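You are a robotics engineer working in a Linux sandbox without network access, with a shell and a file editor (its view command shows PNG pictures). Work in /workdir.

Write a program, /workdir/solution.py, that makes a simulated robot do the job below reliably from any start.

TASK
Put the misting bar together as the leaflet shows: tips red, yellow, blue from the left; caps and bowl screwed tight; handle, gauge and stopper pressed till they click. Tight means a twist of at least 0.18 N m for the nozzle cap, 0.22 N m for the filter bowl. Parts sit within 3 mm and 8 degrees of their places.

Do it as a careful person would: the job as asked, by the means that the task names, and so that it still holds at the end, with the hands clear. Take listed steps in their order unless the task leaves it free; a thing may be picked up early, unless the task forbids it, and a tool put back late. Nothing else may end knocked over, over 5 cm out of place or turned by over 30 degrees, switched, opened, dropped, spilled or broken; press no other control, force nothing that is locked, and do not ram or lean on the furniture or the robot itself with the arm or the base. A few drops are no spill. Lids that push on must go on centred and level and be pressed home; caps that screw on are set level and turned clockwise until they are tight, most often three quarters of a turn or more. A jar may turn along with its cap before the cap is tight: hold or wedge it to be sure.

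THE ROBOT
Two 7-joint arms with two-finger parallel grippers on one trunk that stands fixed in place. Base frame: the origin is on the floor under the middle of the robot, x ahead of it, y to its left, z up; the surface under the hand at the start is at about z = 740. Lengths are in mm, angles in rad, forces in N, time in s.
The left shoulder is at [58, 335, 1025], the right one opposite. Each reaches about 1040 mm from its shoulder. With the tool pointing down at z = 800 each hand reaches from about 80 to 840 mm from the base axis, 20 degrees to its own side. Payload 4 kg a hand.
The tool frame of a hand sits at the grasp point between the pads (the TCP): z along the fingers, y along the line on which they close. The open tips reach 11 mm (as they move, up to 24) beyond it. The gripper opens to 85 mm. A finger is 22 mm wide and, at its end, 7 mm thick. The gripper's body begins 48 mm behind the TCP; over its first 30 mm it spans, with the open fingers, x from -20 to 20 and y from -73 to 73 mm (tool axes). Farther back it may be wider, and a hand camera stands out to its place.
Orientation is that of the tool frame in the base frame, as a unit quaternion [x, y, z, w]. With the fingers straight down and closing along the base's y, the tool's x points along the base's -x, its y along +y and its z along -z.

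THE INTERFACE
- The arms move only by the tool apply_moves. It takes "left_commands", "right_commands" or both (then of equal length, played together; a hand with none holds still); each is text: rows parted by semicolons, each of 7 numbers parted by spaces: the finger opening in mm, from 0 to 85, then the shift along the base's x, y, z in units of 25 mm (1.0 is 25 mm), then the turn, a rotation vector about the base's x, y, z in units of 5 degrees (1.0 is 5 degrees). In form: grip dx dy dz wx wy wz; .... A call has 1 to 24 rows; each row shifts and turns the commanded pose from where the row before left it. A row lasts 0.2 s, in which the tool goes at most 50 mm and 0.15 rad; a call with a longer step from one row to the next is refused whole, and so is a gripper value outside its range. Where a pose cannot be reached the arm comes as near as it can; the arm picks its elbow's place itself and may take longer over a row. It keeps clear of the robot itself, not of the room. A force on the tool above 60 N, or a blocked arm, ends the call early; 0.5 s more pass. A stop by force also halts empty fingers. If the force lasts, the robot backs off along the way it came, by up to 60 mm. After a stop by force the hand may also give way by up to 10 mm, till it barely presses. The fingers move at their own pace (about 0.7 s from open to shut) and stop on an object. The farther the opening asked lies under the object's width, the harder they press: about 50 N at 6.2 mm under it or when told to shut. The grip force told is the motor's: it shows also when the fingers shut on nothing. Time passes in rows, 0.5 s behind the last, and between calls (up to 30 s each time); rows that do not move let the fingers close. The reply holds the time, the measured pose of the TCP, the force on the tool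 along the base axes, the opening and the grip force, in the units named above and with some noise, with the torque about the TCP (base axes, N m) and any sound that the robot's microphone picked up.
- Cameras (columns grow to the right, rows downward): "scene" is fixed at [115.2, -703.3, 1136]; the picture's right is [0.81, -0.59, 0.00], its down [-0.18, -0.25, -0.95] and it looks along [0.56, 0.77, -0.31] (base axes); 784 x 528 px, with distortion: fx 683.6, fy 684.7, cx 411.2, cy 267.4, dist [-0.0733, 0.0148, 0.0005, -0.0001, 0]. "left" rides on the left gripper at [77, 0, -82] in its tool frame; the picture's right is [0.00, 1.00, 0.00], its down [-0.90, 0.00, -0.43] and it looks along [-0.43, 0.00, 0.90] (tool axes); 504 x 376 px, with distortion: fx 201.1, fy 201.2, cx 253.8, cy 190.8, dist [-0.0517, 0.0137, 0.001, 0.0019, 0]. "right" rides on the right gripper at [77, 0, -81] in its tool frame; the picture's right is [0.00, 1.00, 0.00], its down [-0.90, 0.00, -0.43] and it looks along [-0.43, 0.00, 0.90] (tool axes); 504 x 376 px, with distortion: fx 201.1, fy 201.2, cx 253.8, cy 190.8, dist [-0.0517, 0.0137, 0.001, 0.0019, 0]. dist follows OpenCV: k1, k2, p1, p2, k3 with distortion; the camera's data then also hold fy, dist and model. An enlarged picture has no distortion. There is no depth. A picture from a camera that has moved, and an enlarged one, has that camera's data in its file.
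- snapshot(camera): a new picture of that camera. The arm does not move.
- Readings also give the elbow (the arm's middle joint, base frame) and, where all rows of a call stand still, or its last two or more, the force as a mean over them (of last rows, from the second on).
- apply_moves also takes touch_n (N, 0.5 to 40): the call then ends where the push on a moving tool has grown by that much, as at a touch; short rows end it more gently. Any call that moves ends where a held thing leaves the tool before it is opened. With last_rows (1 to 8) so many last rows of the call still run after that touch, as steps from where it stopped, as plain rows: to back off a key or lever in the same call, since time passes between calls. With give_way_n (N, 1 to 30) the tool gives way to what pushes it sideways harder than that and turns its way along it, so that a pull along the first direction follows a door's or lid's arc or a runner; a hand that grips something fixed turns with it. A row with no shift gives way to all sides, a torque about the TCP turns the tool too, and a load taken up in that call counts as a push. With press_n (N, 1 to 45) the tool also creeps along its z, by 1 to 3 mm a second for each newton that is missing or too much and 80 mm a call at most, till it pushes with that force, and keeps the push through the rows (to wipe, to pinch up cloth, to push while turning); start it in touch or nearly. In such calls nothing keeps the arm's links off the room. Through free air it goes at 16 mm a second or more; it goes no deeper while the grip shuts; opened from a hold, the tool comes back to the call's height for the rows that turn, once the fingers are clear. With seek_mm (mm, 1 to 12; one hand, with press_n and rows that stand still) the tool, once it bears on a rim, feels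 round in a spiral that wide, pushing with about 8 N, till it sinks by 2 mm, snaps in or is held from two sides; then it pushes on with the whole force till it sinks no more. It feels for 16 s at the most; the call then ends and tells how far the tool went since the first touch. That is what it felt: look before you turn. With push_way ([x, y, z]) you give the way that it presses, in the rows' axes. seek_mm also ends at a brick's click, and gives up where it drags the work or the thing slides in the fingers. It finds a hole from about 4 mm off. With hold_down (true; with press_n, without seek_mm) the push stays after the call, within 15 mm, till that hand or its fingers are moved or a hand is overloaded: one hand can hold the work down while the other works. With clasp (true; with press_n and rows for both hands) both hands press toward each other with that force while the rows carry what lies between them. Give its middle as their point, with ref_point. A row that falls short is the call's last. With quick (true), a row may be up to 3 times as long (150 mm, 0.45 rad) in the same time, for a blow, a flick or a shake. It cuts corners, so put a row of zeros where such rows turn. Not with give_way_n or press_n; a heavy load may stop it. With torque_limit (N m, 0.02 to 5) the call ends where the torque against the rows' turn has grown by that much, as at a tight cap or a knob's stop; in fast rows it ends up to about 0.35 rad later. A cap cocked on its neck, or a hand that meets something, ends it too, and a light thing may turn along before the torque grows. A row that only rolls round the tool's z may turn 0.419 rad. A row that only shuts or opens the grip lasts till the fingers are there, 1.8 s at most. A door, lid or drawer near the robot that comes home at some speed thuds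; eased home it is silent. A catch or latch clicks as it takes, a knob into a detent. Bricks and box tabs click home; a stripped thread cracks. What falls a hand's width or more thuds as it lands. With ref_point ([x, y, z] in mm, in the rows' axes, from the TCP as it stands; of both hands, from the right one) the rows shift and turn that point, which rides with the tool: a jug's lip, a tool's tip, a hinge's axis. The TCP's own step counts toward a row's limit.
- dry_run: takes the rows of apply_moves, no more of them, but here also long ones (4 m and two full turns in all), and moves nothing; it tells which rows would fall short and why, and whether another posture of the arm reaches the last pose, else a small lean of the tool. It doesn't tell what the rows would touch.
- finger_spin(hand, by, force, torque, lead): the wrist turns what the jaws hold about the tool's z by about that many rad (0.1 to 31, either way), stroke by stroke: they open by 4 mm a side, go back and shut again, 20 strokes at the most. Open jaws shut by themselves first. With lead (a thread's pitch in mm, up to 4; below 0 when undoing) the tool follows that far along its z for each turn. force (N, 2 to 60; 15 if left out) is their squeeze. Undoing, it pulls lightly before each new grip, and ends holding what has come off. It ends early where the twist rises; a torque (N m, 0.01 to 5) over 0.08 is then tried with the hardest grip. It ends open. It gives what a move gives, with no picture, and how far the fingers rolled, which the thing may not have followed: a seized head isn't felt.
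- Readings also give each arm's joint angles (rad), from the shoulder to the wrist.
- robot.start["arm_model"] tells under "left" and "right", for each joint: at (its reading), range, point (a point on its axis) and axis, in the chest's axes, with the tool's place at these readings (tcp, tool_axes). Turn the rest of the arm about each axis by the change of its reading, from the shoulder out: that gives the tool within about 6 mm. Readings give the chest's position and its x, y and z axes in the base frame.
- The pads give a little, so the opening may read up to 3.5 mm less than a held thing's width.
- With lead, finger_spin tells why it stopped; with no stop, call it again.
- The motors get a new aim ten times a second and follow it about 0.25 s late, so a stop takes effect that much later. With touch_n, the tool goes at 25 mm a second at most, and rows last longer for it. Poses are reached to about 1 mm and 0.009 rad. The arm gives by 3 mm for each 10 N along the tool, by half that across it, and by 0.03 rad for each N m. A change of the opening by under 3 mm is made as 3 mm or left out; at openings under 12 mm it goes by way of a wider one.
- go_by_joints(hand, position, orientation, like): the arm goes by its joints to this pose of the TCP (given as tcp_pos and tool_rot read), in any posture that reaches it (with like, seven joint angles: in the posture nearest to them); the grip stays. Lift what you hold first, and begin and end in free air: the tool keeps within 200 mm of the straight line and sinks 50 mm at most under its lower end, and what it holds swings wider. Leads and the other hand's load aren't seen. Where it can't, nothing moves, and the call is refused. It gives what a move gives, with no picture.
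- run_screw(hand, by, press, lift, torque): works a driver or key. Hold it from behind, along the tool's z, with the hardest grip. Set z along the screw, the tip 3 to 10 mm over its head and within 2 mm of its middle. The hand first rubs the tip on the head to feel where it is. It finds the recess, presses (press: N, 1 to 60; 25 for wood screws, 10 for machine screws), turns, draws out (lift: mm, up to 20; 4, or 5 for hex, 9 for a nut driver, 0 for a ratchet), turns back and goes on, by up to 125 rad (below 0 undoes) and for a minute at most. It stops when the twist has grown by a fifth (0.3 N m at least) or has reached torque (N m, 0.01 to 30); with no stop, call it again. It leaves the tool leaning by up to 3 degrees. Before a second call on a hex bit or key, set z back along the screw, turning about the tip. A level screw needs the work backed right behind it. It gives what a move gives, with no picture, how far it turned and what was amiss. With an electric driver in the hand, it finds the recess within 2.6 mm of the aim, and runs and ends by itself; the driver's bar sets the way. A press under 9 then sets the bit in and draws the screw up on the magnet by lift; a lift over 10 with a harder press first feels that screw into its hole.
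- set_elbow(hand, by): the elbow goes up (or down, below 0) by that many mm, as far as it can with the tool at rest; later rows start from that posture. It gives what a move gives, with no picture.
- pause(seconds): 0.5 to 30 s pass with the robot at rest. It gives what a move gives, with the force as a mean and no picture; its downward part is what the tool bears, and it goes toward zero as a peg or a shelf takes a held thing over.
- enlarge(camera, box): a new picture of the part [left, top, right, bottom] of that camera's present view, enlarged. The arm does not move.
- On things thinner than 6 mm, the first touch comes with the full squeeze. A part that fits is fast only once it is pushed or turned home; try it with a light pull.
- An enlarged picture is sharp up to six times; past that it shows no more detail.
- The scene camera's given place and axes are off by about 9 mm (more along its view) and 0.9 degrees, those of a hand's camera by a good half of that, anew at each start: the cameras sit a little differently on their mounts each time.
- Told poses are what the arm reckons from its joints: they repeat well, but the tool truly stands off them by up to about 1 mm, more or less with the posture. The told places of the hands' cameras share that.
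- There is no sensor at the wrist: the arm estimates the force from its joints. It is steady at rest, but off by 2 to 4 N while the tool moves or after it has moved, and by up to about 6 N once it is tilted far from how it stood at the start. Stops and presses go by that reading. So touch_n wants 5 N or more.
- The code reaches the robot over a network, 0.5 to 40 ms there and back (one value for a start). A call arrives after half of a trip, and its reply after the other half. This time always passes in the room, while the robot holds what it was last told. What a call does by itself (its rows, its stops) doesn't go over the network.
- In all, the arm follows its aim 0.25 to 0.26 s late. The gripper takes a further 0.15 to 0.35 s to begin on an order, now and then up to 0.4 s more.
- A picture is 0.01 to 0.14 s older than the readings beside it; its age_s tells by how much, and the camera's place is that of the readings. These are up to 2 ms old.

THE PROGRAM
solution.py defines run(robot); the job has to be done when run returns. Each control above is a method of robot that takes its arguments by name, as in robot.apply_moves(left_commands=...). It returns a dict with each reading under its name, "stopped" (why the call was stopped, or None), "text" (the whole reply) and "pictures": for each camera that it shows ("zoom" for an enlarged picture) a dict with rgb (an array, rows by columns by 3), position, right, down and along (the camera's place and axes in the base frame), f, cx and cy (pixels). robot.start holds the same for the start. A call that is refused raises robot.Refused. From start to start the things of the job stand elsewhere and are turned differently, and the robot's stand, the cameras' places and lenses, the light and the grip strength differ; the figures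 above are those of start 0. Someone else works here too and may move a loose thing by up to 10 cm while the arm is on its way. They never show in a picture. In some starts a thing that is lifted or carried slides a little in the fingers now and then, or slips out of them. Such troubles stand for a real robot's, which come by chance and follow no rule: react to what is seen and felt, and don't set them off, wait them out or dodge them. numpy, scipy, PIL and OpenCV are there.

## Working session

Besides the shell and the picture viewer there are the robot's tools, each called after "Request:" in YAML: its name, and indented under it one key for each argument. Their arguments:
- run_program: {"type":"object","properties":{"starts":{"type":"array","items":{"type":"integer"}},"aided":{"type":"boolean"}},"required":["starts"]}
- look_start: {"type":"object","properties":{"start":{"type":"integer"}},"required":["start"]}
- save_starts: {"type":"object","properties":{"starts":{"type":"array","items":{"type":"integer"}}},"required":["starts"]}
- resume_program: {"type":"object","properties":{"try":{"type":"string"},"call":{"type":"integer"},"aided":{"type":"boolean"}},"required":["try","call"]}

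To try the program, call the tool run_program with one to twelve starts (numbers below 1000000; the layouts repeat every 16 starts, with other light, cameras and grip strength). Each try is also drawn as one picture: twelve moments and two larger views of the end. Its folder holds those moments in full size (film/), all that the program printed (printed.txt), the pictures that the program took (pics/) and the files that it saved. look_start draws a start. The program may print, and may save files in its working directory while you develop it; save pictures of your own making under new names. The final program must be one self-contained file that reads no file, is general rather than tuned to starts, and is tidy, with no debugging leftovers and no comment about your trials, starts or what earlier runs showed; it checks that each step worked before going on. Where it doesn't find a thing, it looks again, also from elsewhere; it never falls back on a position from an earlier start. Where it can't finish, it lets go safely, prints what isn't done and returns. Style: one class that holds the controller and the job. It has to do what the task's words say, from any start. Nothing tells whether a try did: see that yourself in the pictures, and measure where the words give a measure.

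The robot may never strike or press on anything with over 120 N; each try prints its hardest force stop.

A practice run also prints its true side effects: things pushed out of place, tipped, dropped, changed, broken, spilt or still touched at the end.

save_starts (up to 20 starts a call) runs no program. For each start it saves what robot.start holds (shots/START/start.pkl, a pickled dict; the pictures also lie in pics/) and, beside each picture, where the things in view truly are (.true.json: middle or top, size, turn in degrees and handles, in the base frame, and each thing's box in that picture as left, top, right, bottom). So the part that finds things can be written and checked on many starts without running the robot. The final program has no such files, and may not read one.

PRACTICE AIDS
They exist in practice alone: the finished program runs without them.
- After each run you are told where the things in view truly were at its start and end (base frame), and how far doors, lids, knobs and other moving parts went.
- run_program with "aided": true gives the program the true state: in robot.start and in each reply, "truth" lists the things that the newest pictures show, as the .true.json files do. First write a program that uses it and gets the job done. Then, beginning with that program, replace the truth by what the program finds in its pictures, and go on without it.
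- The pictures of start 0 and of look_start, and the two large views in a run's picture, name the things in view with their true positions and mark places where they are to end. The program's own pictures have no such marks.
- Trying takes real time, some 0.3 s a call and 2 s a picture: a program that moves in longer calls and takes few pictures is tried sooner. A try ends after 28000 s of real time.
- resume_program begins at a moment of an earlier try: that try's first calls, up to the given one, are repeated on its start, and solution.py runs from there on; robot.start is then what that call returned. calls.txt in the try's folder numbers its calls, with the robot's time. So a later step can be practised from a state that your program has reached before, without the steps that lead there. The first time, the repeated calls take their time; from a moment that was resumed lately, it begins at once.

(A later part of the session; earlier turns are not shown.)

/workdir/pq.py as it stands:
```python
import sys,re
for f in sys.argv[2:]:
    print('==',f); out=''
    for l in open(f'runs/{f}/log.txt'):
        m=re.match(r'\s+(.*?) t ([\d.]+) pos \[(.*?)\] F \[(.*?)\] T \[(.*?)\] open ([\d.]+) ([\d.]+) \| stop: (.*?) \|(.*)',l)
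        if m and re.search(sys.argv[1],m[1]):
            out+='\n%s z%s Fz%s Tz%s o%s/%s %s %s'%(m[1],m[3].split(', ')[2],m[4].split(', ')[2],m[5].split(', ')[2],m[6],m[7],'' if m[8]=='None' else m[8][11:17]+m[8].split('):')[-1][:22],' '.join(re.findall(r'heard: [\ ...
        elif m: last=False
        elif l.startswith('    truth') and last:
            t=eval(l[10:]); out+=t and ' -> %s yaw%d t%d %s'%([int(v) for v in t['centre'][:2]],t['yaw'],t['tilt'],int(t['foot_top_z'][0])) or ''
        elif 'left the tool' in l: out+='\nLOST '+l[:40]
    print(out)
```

Request:
run_program:
  starts: [16,32,48,64,80,96,117,118,119,120,121,122]
  aided: true

```text
start 16: the program ran to its end; ended at 19 s after 22 calls; force stops 0; side effects: none; picture: runs/009_start16/film.png
truly, at the start (base frame, mm): nozzle strainer middle [543.0, -130.0, 754.0], turned -3.0 degrees; nozzle strainer middle [856.0, -126.0, 754.0], turned 141.0 degrees; nozzle strainer middle [383.0, -138.0, 754.0], turned -40.0 degrees; red spray tip middle [645.0, -151.0, 752.0], turned -160.0 degrees; yellow spray tip middle [615.0, 6.0, 764.0], turned -42.0 degrees; blue spray tip middle [611.0, -242.0, 752.0], turned -110.0 degrees; sealing ring middle [706.0, 384.0, 776.0], turned -93.0 degrees; filter cartridge middle [441.0, 227.0, 769.0], turned 106.0 degrees; nozzle cap middle [434.0, -225.0, 752.0], turned 179.0 degrees; nozzle cap middle [667.0, -343.0, 752.0], turned -79.0 degrees; nozzle cap middle [485.0, 52.0, 752.0], turned -56.0 degrees; filter bowl middle [499.0, 581.0, 764.0], turned 80.0 degrees; valve handle middle [786.0, 223.0, 749.0], turned -148.0 degrees; pressure gauge middle [493.0, 350.0, 761.0], turned -75.0 degrees; drain stopper middle [495.0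, 272.0, 747.0], turned -161.0 degrees; green spray tip middle [699.0, -103.0, 770.0], turned -88.0 degrees
truly, at the end (base frame, mm): nozzle strainer middle [543.0, -130.0, 754.0], turned -3.0 degrees; nozzle strainer middle [856.0, -126.0, 754.0], turned 141.0 degrees; nozzle strainer middle [383.0, -138.0, 754.0], turned -40.0 degrees; red spray tip middle [645.0, -151.0, 752.0], turned -160.0 degrees; yellow spray tip middle [615.0, 6.0, 764.0], turned -42.0 degrees; blue spray tip middle [611.0, -242.0, 752.0], turned -110.0 degrees; sealing ring middle [706.0, 384.0, 776.0], turned -92.0 degrees; filter cartridge middle [441.0, 227.0, 769.0], turned 106.0 degrees; nozzle cap middle [434.0, -225.0, 752.0], turned 179.0 degrees; nozzle cap middle [667.0, -343.0, 752.0], turned -79.0 degrees; nozzle cap middle [485.0, 52.0, 752.0], turned -56.0 degrees; filter bowl middle [499.0, 581.0, 764.0], turned 80.0 degrees; valve handle middle [786.0, 223.0, 749.0], turned -148.0 degrees; pressure gauge middle [493.0, 350.0, 761.0], turned -75.0 degrees; drain stopper middle [495.0, 272.0, 747.0], turned -161.0 degrees; gauge holder middle [703.0, 316.0, 758.0], turned -93.0 degrees

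start 32: the program ran to its end; ended at 18 s after 22 calls; force stops 0; side effects: none; picture: runs/009_start32/film.png
truly, at the start (base frame, mm): nozzle strainer middle [543.0, -130.0, 754.0], turned -3.0 degrees; nozzle strainer middle [856.0, -126.0, 754.0], turned 141.0 degrees; nozzle strainer middle [383.0, -138.0, 754.0], turned -40.0 degrees; red spray tip middle [645.0, -151.0, 752.0], turned -160.0 degrees; yellow spray tip middle [615.0, 6.0, 764.0], turned -42.0 degrees; blue spray tip middle [611.0, -242.0, 752.0], turned -110.0 degrees; sealing ring middle [706.0, 384.0, 776.0], turned -93.0 degrees; filter cartridge middle [441.0, 227.0, 769.0], turned 106.0 degrees; nozzle cap middle [434.0, -225.0, 752.0], turned 179.0 degrees; nozzle cap middle [667.0, -343.0, 752.0], turned -79.0 degrees; nozzle cap middle [485.0, 52.0, 752.0], turned -56.0 degrees; filter bowl middle [499.0, 581.0, 764.0], turned 80.0 degrees; valve handle middle [786.0, 223.0, 749.0], turned -148.0 degrees; pressure gauge middle [493.0, 350.0, 761.0], turned -75.0 degrees; drain stopper middle [495.0, 272.0, 747.0], turned -161.0 degrees; green spray tip middle [699.0, -103.0, 770.0], turned -88.0 degrees
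truly, at the end (base frame, mm): nozzle strainer middle [543.0, -130.0, 754.0], turned -3.0 degrees; nozzle strainer middle [856.0, -126.0, 754.0], turned 141.0 degrees; nozzle strainer middle [383.0, -138.0, 754.0], turned -40.0 degrees; red spray tip middle [645.0, -151.0, 752.0], turned -160.0 degrees; yellow spray tip middle [615.0, 6.0, 764.0], turned -42.0 degrees; blue spray tip middle [611.0, -242.0, 752.0], turned -110.0 degrees; sealing ring middle [705.0, 384.0, 775.0], turned -93.0 degrees; filter cartridge middle [441.0, 227.0, 769.0], turned 106.0 degrees; nozzle cap middle [434.0, -225.0, 752.0], turned 179.0 degrees; nozzle cap middle [667.0, -343.0, 752.0], turned -79.0 degrees; nozzle cap middle [485.0, 52.0, 752.0], turned -56.0 degrees; filter bowl middle [499.0, 581.0, 764.0], turned 80.0 degrees; valve handle middle [786.0, 223.0, 749.0], turned -148.0 degrees; pressure gauge middle [493.0, 350.0, 761.0], turned -75.0 degrees; drain stopper middle [495.0, 272.0, 747.0], turned -161.0 degrees; gauge holder middle [703.0, 316.0, 758.0], turned -93.0 degrees

start 48: the program ran to its end; ended at 17 s after 22 calls; force stops 1, the hardest at 69 N; side effects: mist big holder tipped; picture: runs/009_start48/film.png
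truly, at the start (base frame, mm): nozzle strainer middle [543.0, -130.0, 754.0], turned -3.0 degrees; nozzle strainer middle [856.0, -126.0, 754.0], turned 141.0 degrees; nozzle strainer middle [383.0, -138.0, 754.0], turned -40.0 degrees; red spray tip middle [645.0, -151.0, 752.0], turned -160.0 degrees; yellow spray tip middle [615.0, 6.0, 764.0], turned -42.0 degrees; blue spray tip middle [611.0, -242.0, 752.0], turned -110.0 degrees; sealing ring middle [706.0, 384.0, 776.0], turned -93.0 degrees; filter cartridge middle [441.0, 227.0, 769.0], turned 106.0 degrees; nozzle cap middle [434.0, -225.0, 752.0], turned 179.0 degrees; nozzle cap middle [667.0, -343.0, 752.0], turned -79.0 degrees; nozzle cap middle [485.0, 52.0, 752.0], turned -56.0 degrees; filter bowl middle [499.0, 581.0, 764.0], turned 80.0 degrees; valve handle middle [786.0, 223.0, 749.0], turned -148.0 degrees; pressure gauge middle [493.0, 350.0, 761.0], turned -75.0 degrees; drain stopper middle [495.0, 272.0, 747.0], turned -161.0 degrees; gauge holder middle [703.0, 316.0, 758.0], turned -93.0 degrees
truly, at the end (base frame, mm): nozzle strainer middle [543.0, -130.0, 754.0], turned -3.0 degrees; nozzle strainer middle [856.0, -126.0, 754.0], turned 141.0 degrees; nozzle strainer middle [383.0, -138.0, 754.0], turned -40.0 degrees; red spray tip middle [645.0, -151.0, 752.0], turned -160.0 degrees; yellow spray tip middle [615.0, 6.0, 764.0], turned -42.0 degrees; blue spray tip middle [611.0, -242.0, 752.0], turned -110.0 degrees; sealing ring middle [723.0, 236.0, 742.0], turned -81.0 degrees; filter cartridge middle [441.0, 227.0, 769.0], turned 106.0 degrees; nozzle cap middle [434.0, -225.0, 752.0], turned 179.0 degrees; nozzle cap middle [667.0, -343.0, 752.0], turned -79.0 degrees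; nozzle cap middle [485.0, 52.0, 752.0], turned -56.0 degrees; filter bowl middle [499.0, 581.0, 764.0], turned 80.0 degrees; valve handle middle [786.0, 223.0, 749.0], turned -148.0 degrees; pressure gauge middle [493.0, 350.0, 761.0], turned -75.0 degrees; drain stopper middle [495.0, 272.0, 747.0], turned -161.0 degrees; gauge holder middle [702.0, 217.0, 754.0], turned -88.0 degrees

start 64: the program ran to its end; ended at 19 s after 22 calls; force stops 0; side effects: none; picture: runs/009_start64/film.png
truly, at the start (base frame, mm): nozzle strainer middle [543.0, -130.0, 754.0], turned -3.0 degrees; nozzle strainer middle [856.0, -126.0, 754.0], turned 141.0 degrees; nozzle strainer middle [383.0, -138.0, 754.0], turned -40.0 degrees; red spray tip middle [645.0, -151.0, 752.0], turned -160.0 degrees; yellow spray tip middle [615.0, 6.0, 764.0], turned -42.0 degrees; blue spray tip middle [611.0, -242.0, 752.0], turned -110.0 degrees; sealing ring middle [706.0, 384.0, 776.0], turned -93.0 degrees; filter cartridge middle [441.0, 227.0, 769.0], turned 106.0 degrees; nozzle cap middle [434.0, -225.0, 752.0], turned 179.0 degrees; nozzle cap middle [667.0, -343.0, 752.0], turned -79.0 degrees; nozzle cap middle [485.0, 52.0, 752.0], turned -56.0 degrees; filter bowl middle [499.0, 581.0, 764.0], turned 80.0 degrees; valve handle middle [786.0, 223.0, 749.0], turned -148.0 degrees; pressure gauge middle [493.0, 350.0, 761.0], turned -75.0 degrees; drain stopper middle [495.0, 272.0, 747.0], turned -161.0 degrees; green spray tip middle [699.0, -103.0, 770.0], turned -88.0 degrees
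truly, at the end (base frame, mm): nozzle strainer middle [543.0, -130.0, 754.0], turned -3.0 degrees; nozzle strainer middle [856.0, -126.0, 754.0], turned 141.0 degrees; nozzle strainer middle [383.0, -138.0, 754.0], turned -40.0 degrees; red spray tip middle [645.0, -151.0, 752.0], turned -160.0 degrees; yellow spray tip middle [615.0, 6.0, 764.0], turned -42.0 degrees; blue spray tip middle [611.0, -242.0, 752.0], turned -110.0 degrees; sealing ring middle [705.0, 349.0, 772.0], turned -93.0 degrees; filter cartridge middle [441.0, 227.0, 769.0], turned 106.0 degrees; nozzle cap middle [434.0, -225.0, 752.0], turned 179.0 degrees; nozzle cap middle [667.0, -343.0, 752.0], turned -79.0 degrees; nozzle cap middle [485.0, 52.0, 752.0], turned -56.0 degrees; filter bowl middle [499.0, 581.0, 764.0], turned 80.0 degrees; valve handle middle [786.0, 223.0, 749.0], turned -148.0 degrees; pressure gauge middle [493.0, 350.0, 761.0], turned -75.0 degrees; drain stopper middle [495.0, 272.0, 747.0], turned -161.0 degrees; gauge holder middle [703.0, 316.0, 758.0], turned -92.0 degrees

start 80: the program ran to its end; ended at 20 s after 22 calls; force stops 0; side effects: none; picture: runs/009_start80/film.png
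truly, at the start (base frame, mm): nozzle strainer middle [543.0, -130.0, 754.0], turned -3.0 degrees; nozzle strainer middle [856.0, -126.0, 754.0], turned 141.0 degrees; nozzle strainer middle [383.0, -138.0, 754.0], turned -40.0 degrees; red spray tip middle [645.0, -151.0, 752.0], turned -160.0 degrees; yellow spray tip middle [615.0, 6.0, 764.0], turned -42.0 degrees; blue spray tip middle [611.0, -242.0, 752.0], turned -110.0 degrees; sealing ring middle [706.0, 384.0, 776.0], turned -93.0 degrees; filter cartridge middle [441.0, 227.0, 769.0], turned 106.0 degrees; nozzle cap middle [434.0, -225.0, 752.0], turned 179.0 degrees; nozzle cap middle [667.0, -343.0, 752.0], turned -79.0 degrees; nozzle cap middle [485.0, 52.0, 752.0], turned -56.0 degrees; filter bowl middle [499.0, 581.0, 764.0], turned 80.0 degrees; valve handle middle [786.0, 223.0, 749.0], turned -148.0 degrees; pressure gauge middle [493.0, 350.0, 761.0], turned -75.0 degrees; drain stopper middle [495.0, 272.0, 747.0], turned -161.0 degrees; gauge holder middle [703.0, 316.0, 758.0], turned -93.0 degrees
truly, at the end (base frame, mm): nozzle strainer middle [543.0, -130.0, 754.0], turned -3.0 degrees; nozzle strainer middle [856.0, -126.0, 754.0], turned 141.0 degrees; nozzle strainer middle [383.0, -138.0, 754.0], turned -40.0 degrees; red spray tip middle [645.0, -151.0, 752.0], turned -160.0 degrees; yellow spray tip middle [615.0, 6.0, 764.0], turned -42.0 degrees; blue spray tip middle [611.0, -242.0, 752.0], turned -110.0 degrees; sealing ring middle [705.0, 384.0, 776.0], turned -93.0 degrees; filter cartridge middle [441.0, 227.0, 769.0], turned 106.0 degrees; nozzle cap middle [434.0, -225.0, 752.0], turned 179.0 degrees; nozzle cap middle [667.0, -343.0, 752.0], turned -79.0 degrees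; nozzle cap middle [485.0, 52.0, 752.0], turned -56.0 degrees; filter bowl middle [499.0, 581.0, 764.0], turned 80.0 degrees; valve handle middle [786.0, 223.0, 749.0], turned -148.0 degrees; pressure gauge middle [493.0, 350.0, 761.0], turned -75.0 degrees; drain stopper middle [495.0, 272.0, 747.0], turned -161.0 degrees; gauge holder middle [703.0, 316.0, 758.0], turned -92.0 degrees

start 96: the program ran to its end; ended at 18 s after 22 calls; force stops 0; side effects: none; picture: runs/009_start96/film.png
truly, at the start (base frame, mm): nozzle strainer middle [543.0, -130.0, 754.0], turned -3.0 degrees; nozzle strainer middle [856.0, -126.0, 754.0], turned 141.0 degrees; nozzle strainer middle [383.0, -138.0, 754.0], turned -40.0 degrees; red spray tip middle [645.0, -151.0, 752.0], turned -160.0 degrees; yellow spray tip middle [615.0, 6.0, 764.0], turned -42.0 degrees; blue spray tip middle [611.0, -242.0, 752.0], turned -110.0 degrees; sealing ring middle [706.0, 384.0, 776.0], turned -93.0 degrees; filter cartridge middle [441.0, 227.0, 769.0], turned 106.0 degrees; nozzle cap middle [434.0, -225.0, 752.0], turned 179.0 degrees; nozzle cap middle [667.0, -343.0, 752.0], turned -79.0 degrees; nozzle cap middle [485.0, 52.0, 752.0], turned -56.0 degrees; filter bowl middle [499.0, 581.0, 764.0], turned 80.0 degrees; valve handle middle [786.0, 223.0, 749.0], turned -148.0 degrees; pressure gauge middle [493.0, 350.0, 761.0], turned -75.0 degrees; drain stopper middle [495.0, 272.0, 747.0], turned -161.0 degrees; gauge holder middle [703.0, 316.0, 758.0], turned -93.0 degrees
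truly, at the end (base frame, mm): nozzle strainer middle [543.0, -130.0, 754.0], turned -3.0 degrees; nozzle strainer middle [856.0, -126.0, 754.0], turned 141.0 degrees; nozzle strainer middle [383.0, -138.0, 754.0], turned -40.0 degrees; red spray tip middle [645.0, -151.0, 752.0], turned -160.0 degrees; yellow spray tip middle [615.0, 6.0, 764.0], turned -42.0 degrees; blue spray tip middle [611.0, -242.0, 752.0], turned -110.0 degrees; sealing ring middle [583.0, 281.0, 798.0], turned -93.0 degrees; filter cartridge middle [441.0, 227.0, 769.0], turned 106.0 degrees; nozzle cap middle [434.0, -225.0, 752.0], turned 179.0 degrees; nozzle cap middle [667.0, -343.0, 752.0], turned -79.0 degrees; nozzle cap middle [485.0, 52.0, 752.0], turned -56.0 degrees; filter bowl middle [499.0, 581.0, 764.0], turned 80.0 degrees; valve handle middle [786.0, 223.0, 749.0], turned -148.0 degrees; pressure gauge middle [493.0, 350.0, 761.0], turned -75.0 degrees; drain stopper middle [495.0, 272.0, 747.0], turned -161.0 degrees; gauge holder middle [703.0, 316.0, 758.0], turned -93.0 degrees

start 117: the program ran to its end; ended at 10 s after 45 calls; force stops 0; side effects: none; picture: runs/009_start117/film.png
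truly, at the start (base frame, mm): nozzle strainer middle [828.0, -152.0, 754.0], turned 24.0 degrees; nozzle strainer middle [493.0, 14.0, 754.0], turned -77.0 degrees; nozzle strainer middle [674.0, -273.0, 754.0], turned 127.0 degrees; red spray tip middle [693.0, -197.0, 752.0], turned 124.0 degrees; yellow spray tip middle [682.0, -63.0, 752.0], turned 93.0 degrees; blue spray tip middle [856.0, -215.0, 752.0], turned -146.0 degrees; sealing ring middle [729.0, 277.0, 776.0], turned -106.0 degrees; filter cartridge middle [471.0, 333.0, 769.0], turned 22.0 degrees; nozzle cap middle [771.0, -384.0, 752.0], turned 64.0 degrees; nozzle cap middle [566.0, -348.0, 752.0], turned -146.0 degrees; nozzle cap middle [624.0, -328.0, 752.0], turned 109.0 degrees; filter bowl middle [375.0, 186.0, 764.0], turned -141.0 degrees; valve handle middle [553.0, 352.0, 749.0], turned 127.0 degrees; pressure gauge middle [491.0, 136.0, 761.0], turned 152.0 degrees; drain stopper middle [809.0, 62.0, 747.0], turned -129.0 degrees; green spray tip middle [724.0, -159.0, 770.0], turned -82.0 degrees
truly, at the end (base frame, mm): nozzle strainer middle [828.0, -152.0, 754.0], turned 24.0 degrees; nozzle strainer middle [674.0, -273.0, 754.0], turned 127.0 degrees; red spray tip middle [693.0, -197.0, 752.0], turned 124.0 degrees; yellow spray tip middle [682.0, -63.0, 752.0], turned 93.0 degrees; blue spray tip middle [856.0, -215.0, 752.0], turned -146.0 degrees; sealing ring middle [729.0, 277.0, 776.0], turned -106.0 degrees; filter cartridge middle [471.0, 333.0, 769.0], turned 22.0 degrees; nozzle cap middle [771.0, -384.0, 752.0], turned 64.0 degrees; nozzle cap middle [566.0, -348.0, 752.0], turned -146.0 degrees; nozzle cap middle [624.0, -328.0, 752.0], turned 109.0 degrees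; filter bowl middle [375.0, 186.0, 764.0], turned -141.0 degrees; valve handle middle [553.0, 352.0, 749.0], turned 127.0 degrees; pressure gauge middle [491.0, 136.0, 761.0], turned 152.0 degrees; drain stopper middle [809.0, 62.0, 747.0], turned -129.0 degrees; green spray tip middle [724.0, -159.0, 770.0], turned -82.0 degrees; gauge holder middle [710.0, 211.0, 758.0], turned -106.0 degrees

start 118: the program ran to its end; ended at 13 s after 45 calls; force stops 0; side effects: none; picture: runs/009_start118/film.png
truly, at the start (base frame, mm): nozzle strainer middle [739.0, -324.0, 754.0], turned -126.0 degrees; nozzle strainer middle [534.0, -104.0, 754.0], turned 20.0 degrees; nozzle strainer middle [760.0, 35.0, 754.0], turned 78.0 degrees; red spray tip middle [804.0, -251.0, 770.0], turned -78.0 degrees; yellow spray tip middle [666.0, -193.0, 764.0], turned -99.0 degrees; blue spray tip middle [793.0, -398.0, 752.0], turned 96.0 degrees; sealing ring middle [697.0, 253.0, 776.0], turned -78.0 degrees; filter cartridge middle [404.0, 76.0, 769.0], turned 162.0 degrees; nozzle cap middle [712.0, -429.0, 752.0], turned 112.0 degrees; nozzle cap middle [544.0, -245.0, 752.0], turned 76.0 degrees; nozzle cap middle [556.0, -348.0, 752.0], turned -101.0 degrees; filter bowl middle [614.0, 480.0, 764.0], turned -99.0 degrees; valve handle middle [459.0, -90.0, 749.0], turned 145.0 degrees; pressure gauge middle [533.0, 284.0, 761.0], turned 121.0 degrees; drain stopper middle [663.0, 325.0, 747.0], turned 3.0 degrees; gauge holder middle [712.0, 187.0, 758.0], turned -78.0 degrees
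truly, at the end (base frame, mm): nozzle strainer middle [739.0, -324.0, 754.0], turned -126.0 degrees; nozzle strainer middle [534.0, -104.0, 754.0], turned 20.0 degrees; nozzle strainer middle [760.0, 35.0, 754.0], turned 78.0 degrees; red spray tip middle [804.0, -251.0, 770.0], turned -78.0 degrees; yellow spray tip middle [666.0, -193.0, 764.0], turned -99.0 degrees; blue spray tip middle [793.0, -398.0, 752.0], turned 96.0 degrees; sealing ring middle [697.0, 253.0, 776.0], turned -78.0 degrees; filter cartridge middle [404.0, 76.0, 769.0], turned 162.0 degrees; nozzle cap middle [712.0, -429.0, 752.0], turned 112.0 degrees; nozzle cap middle [544.0, -245.0, 752.0], turned 76.0 degrees; nozzle cap middle [556.0, -348.0, 752.0], turned -101.0 degrees; filter bowl middle [614.0, 480.0, 764.0], turned -99.0 degrees; valve handle middle [459.0, -90.0, 749.0], turned 145.0 degrees; pressure gauge middle [533.0, 284.0, 761.0], turned 121.0 degrees; drain stopper middle [663.0, 325.0, 747.0], turned 3.0 degrees; green spray tip middle [792.0, -196.0, 770.0], turned -78.0 degrees

start 119: the program ran to its end; ended at 13 s after 45 calls; force stops 0; side effects: none; picture: runs/009_start119/film.png
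truly, at the start (base frame, mm): nozzle strainer middle [481.0, -168.0, 754.0], turned 133.0 degrees; nozzle strainer middle [776.0, -134.0, 754.0], turned 10.0 degrees; nozzle strainer middle [652.0, -160.0, 754.0], turned -41.0 degrees; red spray tip middle [677.0, -322.0, 752.0], turned -8.0 degrees; yellow spray tip middle [760.0, -178.0, 752.0], turned -115.0 degrees; blue spray tip middle [582.0, -401.0, 752.0], turned -90.0 degrees; sealing ring middle [703.0, 148.0, 776.0], turned -85.0 degrees; filter cartridge middle [369.0, 254.0, 769.0], turned 44.0 degrees; nozzle cap middle [380.0, -364.0, 752.0], turned 37.0 degrees; nozzle cap middle [496.0, -353.0, 752.0], turned 122.0 degrees; nozzle cap middle [671.0, -490.0, 752.0], turned -44.0 degrees; filter bowl middle [429.0, 53.0, 764.0], turned 23.0 degrees; valve handle middle [563.0, 259.0, 749.0], turned 55.0 degrees; pressure gauge middle [792.0, -26.0, 761.0], turned 121.0 degrees; drain stopper middle [506.0, -252.0, 747.0], turned 156.0 degrees; green spray tip middle [718.0, -283.0, 770.0], turned -85.0 degrees
truly, at the end (base frame, mm): nozzle strainer middle [481.0, -168.0, 754.0], turned 133.0 degrees; nozzle strainer middle [776.0, -134.0, 754.0], turned 10.0 degrees; nozzle strainer middle [652.0, -160.0, 754.0], turned -41.0 degrees; red spray tip middle [677.0, -322.0, 752.0], turned -8.0 degrees; yellow spray tip middle [760.0, -178.0, 752.0], turned -115.0 degrees; blue spray tip middle [582.0, -401.0, 752.0], turned -90.0 degrees; sealing ring middle [703.0, 148.0, 776.0], turned -85.0 degrees; nozzle cap middle [380.0, -364.0, 752.0], turned 37.0 degrees; nozzle cap middle [496.0, -353.0, 752.0], turned 122.0 degrees; nozzle cap middle [671.0, -490.0, 752.0], turned -44.0 degrees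; filter bowl middle [429.0, 53.0, 764.0], turned 23.0 degrees; valve handle middle [563.0, 259.0, 749.0], turned 55.0 degrees; pressure gauge middle [792.0, -26.0, 761.0], turned 121.0 degrees; drain stopper middle [506.0, -252.0, 747.0], turned 156.0 degrees; green spray tip middle [718.0, -283.0, 770.0], turned -85.0 degrees; nozzle holder middle [746.0, -309.0, 752.0], turned -85.0 degrees

start 120: the program ran to its end; ended at 11 s after 45 calls; force stops 0; side effects: none; picture: runs/009_start120/film.png
truly, at the start (base frame, mm): nozzle strainer middle [487.0, -7.0, 754.0], turned 158.0 degrees; nozzle strainer middle [795.0, -321.0, 754.0], turned -151.0 degrees; nozzle strainer middle [471.0, -58.0, 754.0], turned 88.0 degrees; red spray tip middle [564.0, -290.0, 752.0], turned 76.0 degrees; yellow spray tip middle [620.0, -130.0, 750.0], turned 122.0 degrees; blue spray tip middle [621.0, -363.0, 748.0], turned 145.0 degrees; sealing ring middle [709.0, 287.0, 776.0], turned -92.0 degrees; filter cartridge middle [787.0, 121.0, 769.0], turned -111.0 degrees; nozzle cap middle [679.0, -54.0, 752.0], turned 165.0 degrees; nozzle cap middle [491.0, -442.0, 752.0], turned -3.0 degrees; nozzle cap middle [622.0, -416.0, 752.0], turned -7.0 degrees; filter bowl middle [367.0, 254.0, 764.0], turned 166.0 degrees; valve handle middle [693.0, 66.0, 749.0], turned 135.0 degrees; pressure gauge middle [434.0, 20.0, 761.0], turned -118.0 degrees; drain stopper middle [475.0, 158.0, 747.0], turned -38.0 degrees; green spray tip middle [661.0, -210.0, 770.0], turned -95.0 degrees
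truly, at the end (base frame, mm): nozzle strainer middle [487.0, -7.0, 754.0], turned 158.0 degrees; nozzle strainer middle [795.0, -321.0, 754.0], turned -151.0 degrees; nozzle strainer middle [471.0, -58.0, 754.0], turned 88.0 degrees; yellow spray tip middle [620.0, -130.0, 750.0], turned 122.0 degrees; blue spray tip middle [621.0, -363.0, 748.0], turned 145.0 degrees; sealing ring middle [709.0, 287.0, 776.0], turned -92.0 degrees; filter cartridge middle [787.0, 121.0, 769.0], turned -111.0 degrees; nozzle cap middle [679.0, -54.0, 752.0], turned 165.0 degrees; nozzle cap middle [622.0, -416.0, 752.0], turned -7.0 degrees; filter bowl middle [367.0, 254.0, 764.0], turned 166.0 degrees; valve handle middle [693.0, 66.0, 749.0], turned 135.0 degrees; pressure gauge middle [434.0, 20.0, 761.0], turned -118.0 degrees; drain stopper middle [475.0, 158.0, 747.0], turned -38.0 degrees; green spray tip middle [661.0, -210.0, 770.0], turned -95.0 degrees; nozzle holder middle [685.0, -240.0, 752.0], turned -95.0 degrees; gauge holder middle [706.0, 219.0, 758.0], turned -92.0 degrees

start 121: the program ran to its end; ended at 10 s after 45 calls; force stops 0; side effects: none; picture: runs/009_start121/film.png
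truly, at the start (base frame, mm): nozzle strainer middle [618.0, -104.0, 754.0], turned 28.0 degrees; nozzle strainer middle [557.0, -22.0, 754.0], turned 96.0 degrees; nozzle strainer middle [870.0, 191.0, 754.0], turned -128.0 degrees; red spray tip middle [736.0, -99.0, 764.0], turned -147.0 degrees; yellow spray tip middle [818.0, 99.0, 752.0], turned 104.0 degrees; blue spray tip middle [756.0, -168.0, 752.0], turned 51.0 degrees; sealing ring middle [749.0, 393.0, 776.0], turned -69.0 degrees; filter cartridge middle [457.0, 190.0, 769.0], turned -111.0 degrees; nozzle cap middle [723.0, -273.0, 752.0], turned -94.0 degrees; nozzle cap middle [701.0, -185.0, 752.0], turned 47.0 degrees; nozzle cap middle [729.0, 96.0, 752.0], turned -53.0 degrees; filter bowl middle [484.0, 366.0, 764.0], turned 154.0 degrees; valve handle middle [827.0, 121.0, 749.0], turned -159.0 degrees; pressure gauge middle [653.0, 385.0, 761.0], turned -152.0 degrees; drain stopper middle [517.0, 163.0, 747.0], turned -1.0 degrees; gauge holder middle [773.0, 329.0, 758.0], turned -69.0 degrees
truly, at the end (base frame, mm): nozzle strainer middle [618.0, -104.0, 754.0], turned 28.0 degrees; nozzle strainer middle [557.0, -22.0, 754.0], turned 96.0 degrees; nozzle strainer middle [870.0, 191.0, 754.0], turned -128.0 degrees; red spray tip middle [736.0, -99.0, 764.0], turned -147.0 degrees; yellow spray tip middle [818.0, 99.0, 752.0], turned 104.0 degrees; blue spray tip middle [756.0, -168.0, 752.0], turned 51.0 degrees; sealing ring middle [749.0, 393.0, 776.0], turned -69.0 degrees; filter cartridge middle [457.0, 190.0, 769.0], turned -111.0 degrees; nozzle cap middle [723.0, -273.0, 752.0], turned -94.0 degrees; nozzle cap middle [701.0, -185.0, 752.0], turned 47.0 degrees; nozzle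 cap middle [729.0, 96.0, 752.0], turned -53.0 degrees; filter bowl middle [484.0, 366.0, 764.0], turned 154.0 degrees; valve handle middle [827.0, 121.0, 749.0], turned -159.0 degrees; pressure gauge middle [653.0, 385.0, 761.0], turned -152.0 degrees; drain stopper middle [517.0, 163.0, 747.0], turned -1.0 degrees; gauge holder middle [773.0, 329.0, 758.0], turned -69.0 degrees

start 122: the program ran to its end; ended at 11 s after 45 calls; force stops 0; side effects: none; picture: runs/009_start122/film.png
truly, at the start (base frame, mm): nozzle strainer middle [943.0, -35.0, 754.0], turned 30.0 degrees; nozzle strainer middle [776.0, 273.0, 754.0], turned -163.0 degrees; nozzle strainer middle [502.0, 2.0, 754.0], turned 9.0 degrees; red spray tip middle [698.0, -8.0, 752.0], turned 47.0 degrees; yellow spray tip middle [721.0, 130.0, 752.0], turned -109.0 degrees; blue spray tip middle [608.0, -99.0, 752.0], turned 154.0 degrees; sealing ring middle [719.0, 530.0, 776.0], turned -92.0 degrees; filter cartridge middle [356.0, 408.0, 769.0], turned -158.0 degrees; nozzle cap middle [520.0, 141.0, 752.0], turned -107.0 degrees; nozzle cap middle [662.0, -192.0, 752.0], turned 8.0 degrees; nozzle cap middle [739.0, 204.0, 752.0], turned 8.0 degrees; filter bowl middle [544.0, 634.0, 764.0], turned 76.0 degrees; valve handle middle [465.0, 307.0, 749.0], turned -83.0 degrees; pressure gauge middle [467.0, 514.0, 761.0], turned 121.0 degrees; drain stopper middle [563.0, 518.0, 747.0], turned 39.0 degrees
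truly, at the end (base frame, mm): nozzle strainer middle [943.0, -35.0, 754.0], turned 30.0 degrees; nozzle strainer middle [776.0, 273.0, 754.0], turned -163.0 degrees; nozzle strainer middle [502.0, 2.0, 754.0], turned 9.0 degrees; red spray tip middle [698.0, -8.0, 752.0], turned 47.0 degrees; yellow spray tip middle [721.0, 130.0, 752.0], turned -109.0 degrees; blue spray tip middle [608.0, -99.0, 752.0], turned 154.0 degrees; sealing ring middle [719.0, 530.0, 776.0], turned -92.0 degrees; filter cartridge middle [356.0, 408.0, 769.0], turned -158.0 degrees; nozzle cap middle [520.0, 141.0, 752.0], turned -107.0 degrees; nozzle cap middle [662.0, -192.0, 752.0], turned 8.0 degrees; nozzle cap middle [739.0, 204.0, 752.0], turned 8.0 degrees; filter bowl middle [544.0, 634.0, 764.0], turned 76.0 degrees; valve handle middle [465.0, 307.0, 749.0], turned -83.0 degrees; pressure gauge middle [467.0, 514.0, 761.0], turned 121.0 degrees; drain stopper middle [563.0, 518.0, 747.0], turned 39.0 degrees; leaflet middle [945.0, 287.0, 873.0], turned -81.0 degrees
```

```bash
cd /workdir && python3 pq.py '.' 009_start{16,32,48,64,80,96} | cut -c1-110
```

```text
== 009_start16

at z786.3 Fz-2.1 Tz-0.12 o62.4/0.0  
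close z786.3 Fz-2.2 Tz-0.1 o48.8/12.7   -> [706, 384] yaw-93 t1 774
lift z788.5 Fz-1.1 Tz-0.17 o48.0/8.3 row 1  the held thing left t  -> [706, 384] yaw-93 t1 774
lift z792.5 Fz-1.3 Tz-0.04 o47.2/5.6 row 1  the held thing left t  -> [706, 384] yaw-92 t2 774
lift z798.8 Fz-0.5 Tz-0.18 o44.8/0.0 row 1  the held thing left t  -> [706, 384] yaw-92 t0 774
lift z807.7 Fz-0.1 Tz-0.08 o44.8/0.1   -> [706, 384] yaw-92 t1 773
lift z879.2 Fz-1.8 Tz-0.15 o44.8/0.1  
lift z880.2 Fz0.6 Tz0.03 o44.8/0.0   -> [706, 384] yaw-92 t1 773
down z817.7 Fz-1.6 Tz-0.09 o44.8/0.0 row 10 the force on the tool  -> [706, 384] yaw-92 t1 773
open z817.5 Fz-1.7 Tz-0.11 o60.0/0.0  
up z877.6 Fz-0.5 Tz-0.2 o60.0/0.0   -> [706, 384] yaw-92 t1 773
== 009_start32

at z787.5 Fz0.8 Tz-0.04 o62.5/0.0  
close z787.7 Fz-0.4 Tz-0.05 o48.8/3.8   -> [706, 384] yaw-93 t1 774
lift z790.2 Fz-1.9 Tz-0.2 o48.1/1.6   -> [706, 384] yaw-93 t1 774
lift z794.4 Fz-2.9 Tz-0.2 o47.7/0.3   -> [706, 384] yaw-93 t1 774
lift z800.0 Fz-2.5 Tz-0.14 o47.4/0.0   -> [705, 384] yaw-93 t3 772
lift z808.2 Fz-2.5 Tz-0.08 o47.4/0.1   -> [705, 384] yaw-93 t4 771
lift z880.2 Fz-0.6 Tz-0.03 o47.4/0.1  
lift z879.9 Fz-2.1 Tz0.01 o47.4/0.0   -> [705, 384] yaw-93 t4 771
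down z817.5 Fz1.6 Tz0.1 o47.4/0.1 row 8  the force on the tool  -> [705, 384] yaw-93 t4 771
open z817.4 Fz0.8 Tz0.12 o60.3/0.1  
up z877.6 Fz-3.2 Tz-0.14 o60.3/0.1   -> [705, 384] yaw-93 t4 771
== 009_start48

at z786.6 Fz0.4 Tz-0.09 o62.6/0.0  
close z787.5 Fz0.4 Tz-0.12 o49.0/37.8   -> [706, 385] yaw-92 t1 774
lift z789.5 Fz-1.0 Tz-0.11 o41.1/37.8 row 1  the held thing left t  -> [700, 388] yaw-116 t48 766
lift z792.7 Fz-2.4 Tz-0.09 o41.5/38.1   -> [700, 388] yaw-118 t50 769
lift z798.3 Fz0.0 Tz-0.14 o41.1/37.6   -> [699, 390] yaw-124 t58 774
lift z807.0 Fz-2.7 Tz-0.1 o40.8/37.8   -> [699, 390] yaw-124 t58 783
lift z880.3 Fz-4.0 Tz-0.05 o40.8/37.9  
lift z880.4 Fz-3.0 Tz-0.03 o40.8/37.3   -> [576, 287] yaw-124 t58 856
down z870.7 Fz-3.3 Tz-0.03 o40.8/37.7 row 3  the force on the tool  -> [585, 290] yaw-121 t59 850
open z871.8 Fz3.2 Tz0.05 o59.8/0.5  
up z931.4 Fz0.6 Tz-0.14 o59.8/0.0   -> [723, 236] yaw-81 t180 740
== 009_start64

at z790.4 Fz1.3 Tz0.14 o62.4/0.1  
close z790.6 Fz0.4 Tz0.11 o47.6/17.7   -> [706, 384] yaw-93 t2 774
lift z793.0 Fz0.2 Tz0.0 o46.8/44.9 row 1  the held thing left t  -> [706, 384] yaw-93 t2 774
lift z797.2 Fz0.3 Tz0.11 o44.8/0.1   -> [705, 348] yaw-93 t17 763
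lift z803.2 Fz-0.8 Tz-0.04 o44.8/0.1   -> [705, 349] yaw-93 t17 763
lift z810.7 Fz-0.4 Tz-0.12 o44.8/0.1   -> [705, 349] yaw-93 t17 763
lift z880.7 Fz0.9 Tz0.09 o44.8/0.1  
lift z879.6 Fz0.5 Tz0.01 o44.8/0.1   -> [705, 349] yaw-93 t17 763
down z817.7 Fz1.3 Tz0.19 o44.8/0.1 row 11 the force on the tool  -> [705, 349] yaw-93 t17 763
open z817.7 Fz0.6 Tz0.18 o59.6/0.0  
up z877.9 Fz0.6 Tz-0.01 o59.6/0.0   -> [705, 349] yaw-93 t17 763
== 009_start80

at z786.5 Fz-0.4 Tz0.12 o62.5/0.0  
close z787.2 Fz0.7 Tz0.1 o47.7/8.3   -> [706, 384] yaw-93 t2 774
lift z788.3 Fz0.1 Tz0.05 o46.6/5.4   -> [706, 384] yaw-93 t2 774
lift z793.5 Fz-1.1 Tz0.03 o47.4/17.0 row 1  the held thing left t  -> [706, 384] yaw-93 t0 775
lift z799.9 Fz-1.4 Tz0.08 o45.1/0.2 row 1  the held thing left t  -> [706, 384] yaw-93 t0 774
lift z807.6 Fz-2.4 Tz0.04 o45.1/0.0   -> [705, 384] yaw-93 t0 774
lift z879.9 Fz-0.4 Tz0.01 o45.1/0.0  
lift z879.6 Fz-0.9 Tz0.05 o45.1/0.1   -> [705, 384] yaw-93 t0 774
down z817.9 Fz1.0 Tz0.06 o45.5/0.0 row 9  the force on the tool  -> [705, 384] yaw-93 t0 774
open z818.1 Fz0.1 Tz0.07 o60.3/0.0  
up z878.3 Fz0.6 Tz-0.02 o60.3/0.1   -> [705, 384] yaw-93 t0 774
== 009_start96

at z793.4 Fz2.9 Tz-0.05 o62.3/0.0  
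close z793.5 Fz2.8 Tz-0.05 o47.6/1.3   -> [705, 384] yaw-93 t0 774
lift z795.9 Fz2.4 Tz-0.01 o47.6/1.8   -> [705, 384] yaw-93 t0 776
lift z800.0 Fz1.3 Tz-0.14 o47.6/1.5   -> [705, 384] yaw-93 t0 780
lift z805.8 Fz1.9 Tz0.05 o47.6/1.5   -> [705, 384] yaw-93 t0 786
lift z813.2 Fz0.0 Tz-0.07 o47.6/1.3   -> [705, 384] yaw-93 t0 794
lift z880.9 Fz1.4 Tz-0.13 o47.6/1.4  
lift z880.1 Fz0.7 Tz0.01 o47.6/1.4   -> [582, 281] yaw-93 t0 860
down z817.1 Fz2.0 Tz-0.13 o47.6/1.8 row 11 the force on the tool  -> [583, 281] yaw-93 t8 796
open z817.1 Fz1.4 Tz-0.12 o60.9/0.1  
up z877.7 Fz0.9 Tz0.02 o60.9/0.0   -> [583, 281] yaw-93 t0 796
```

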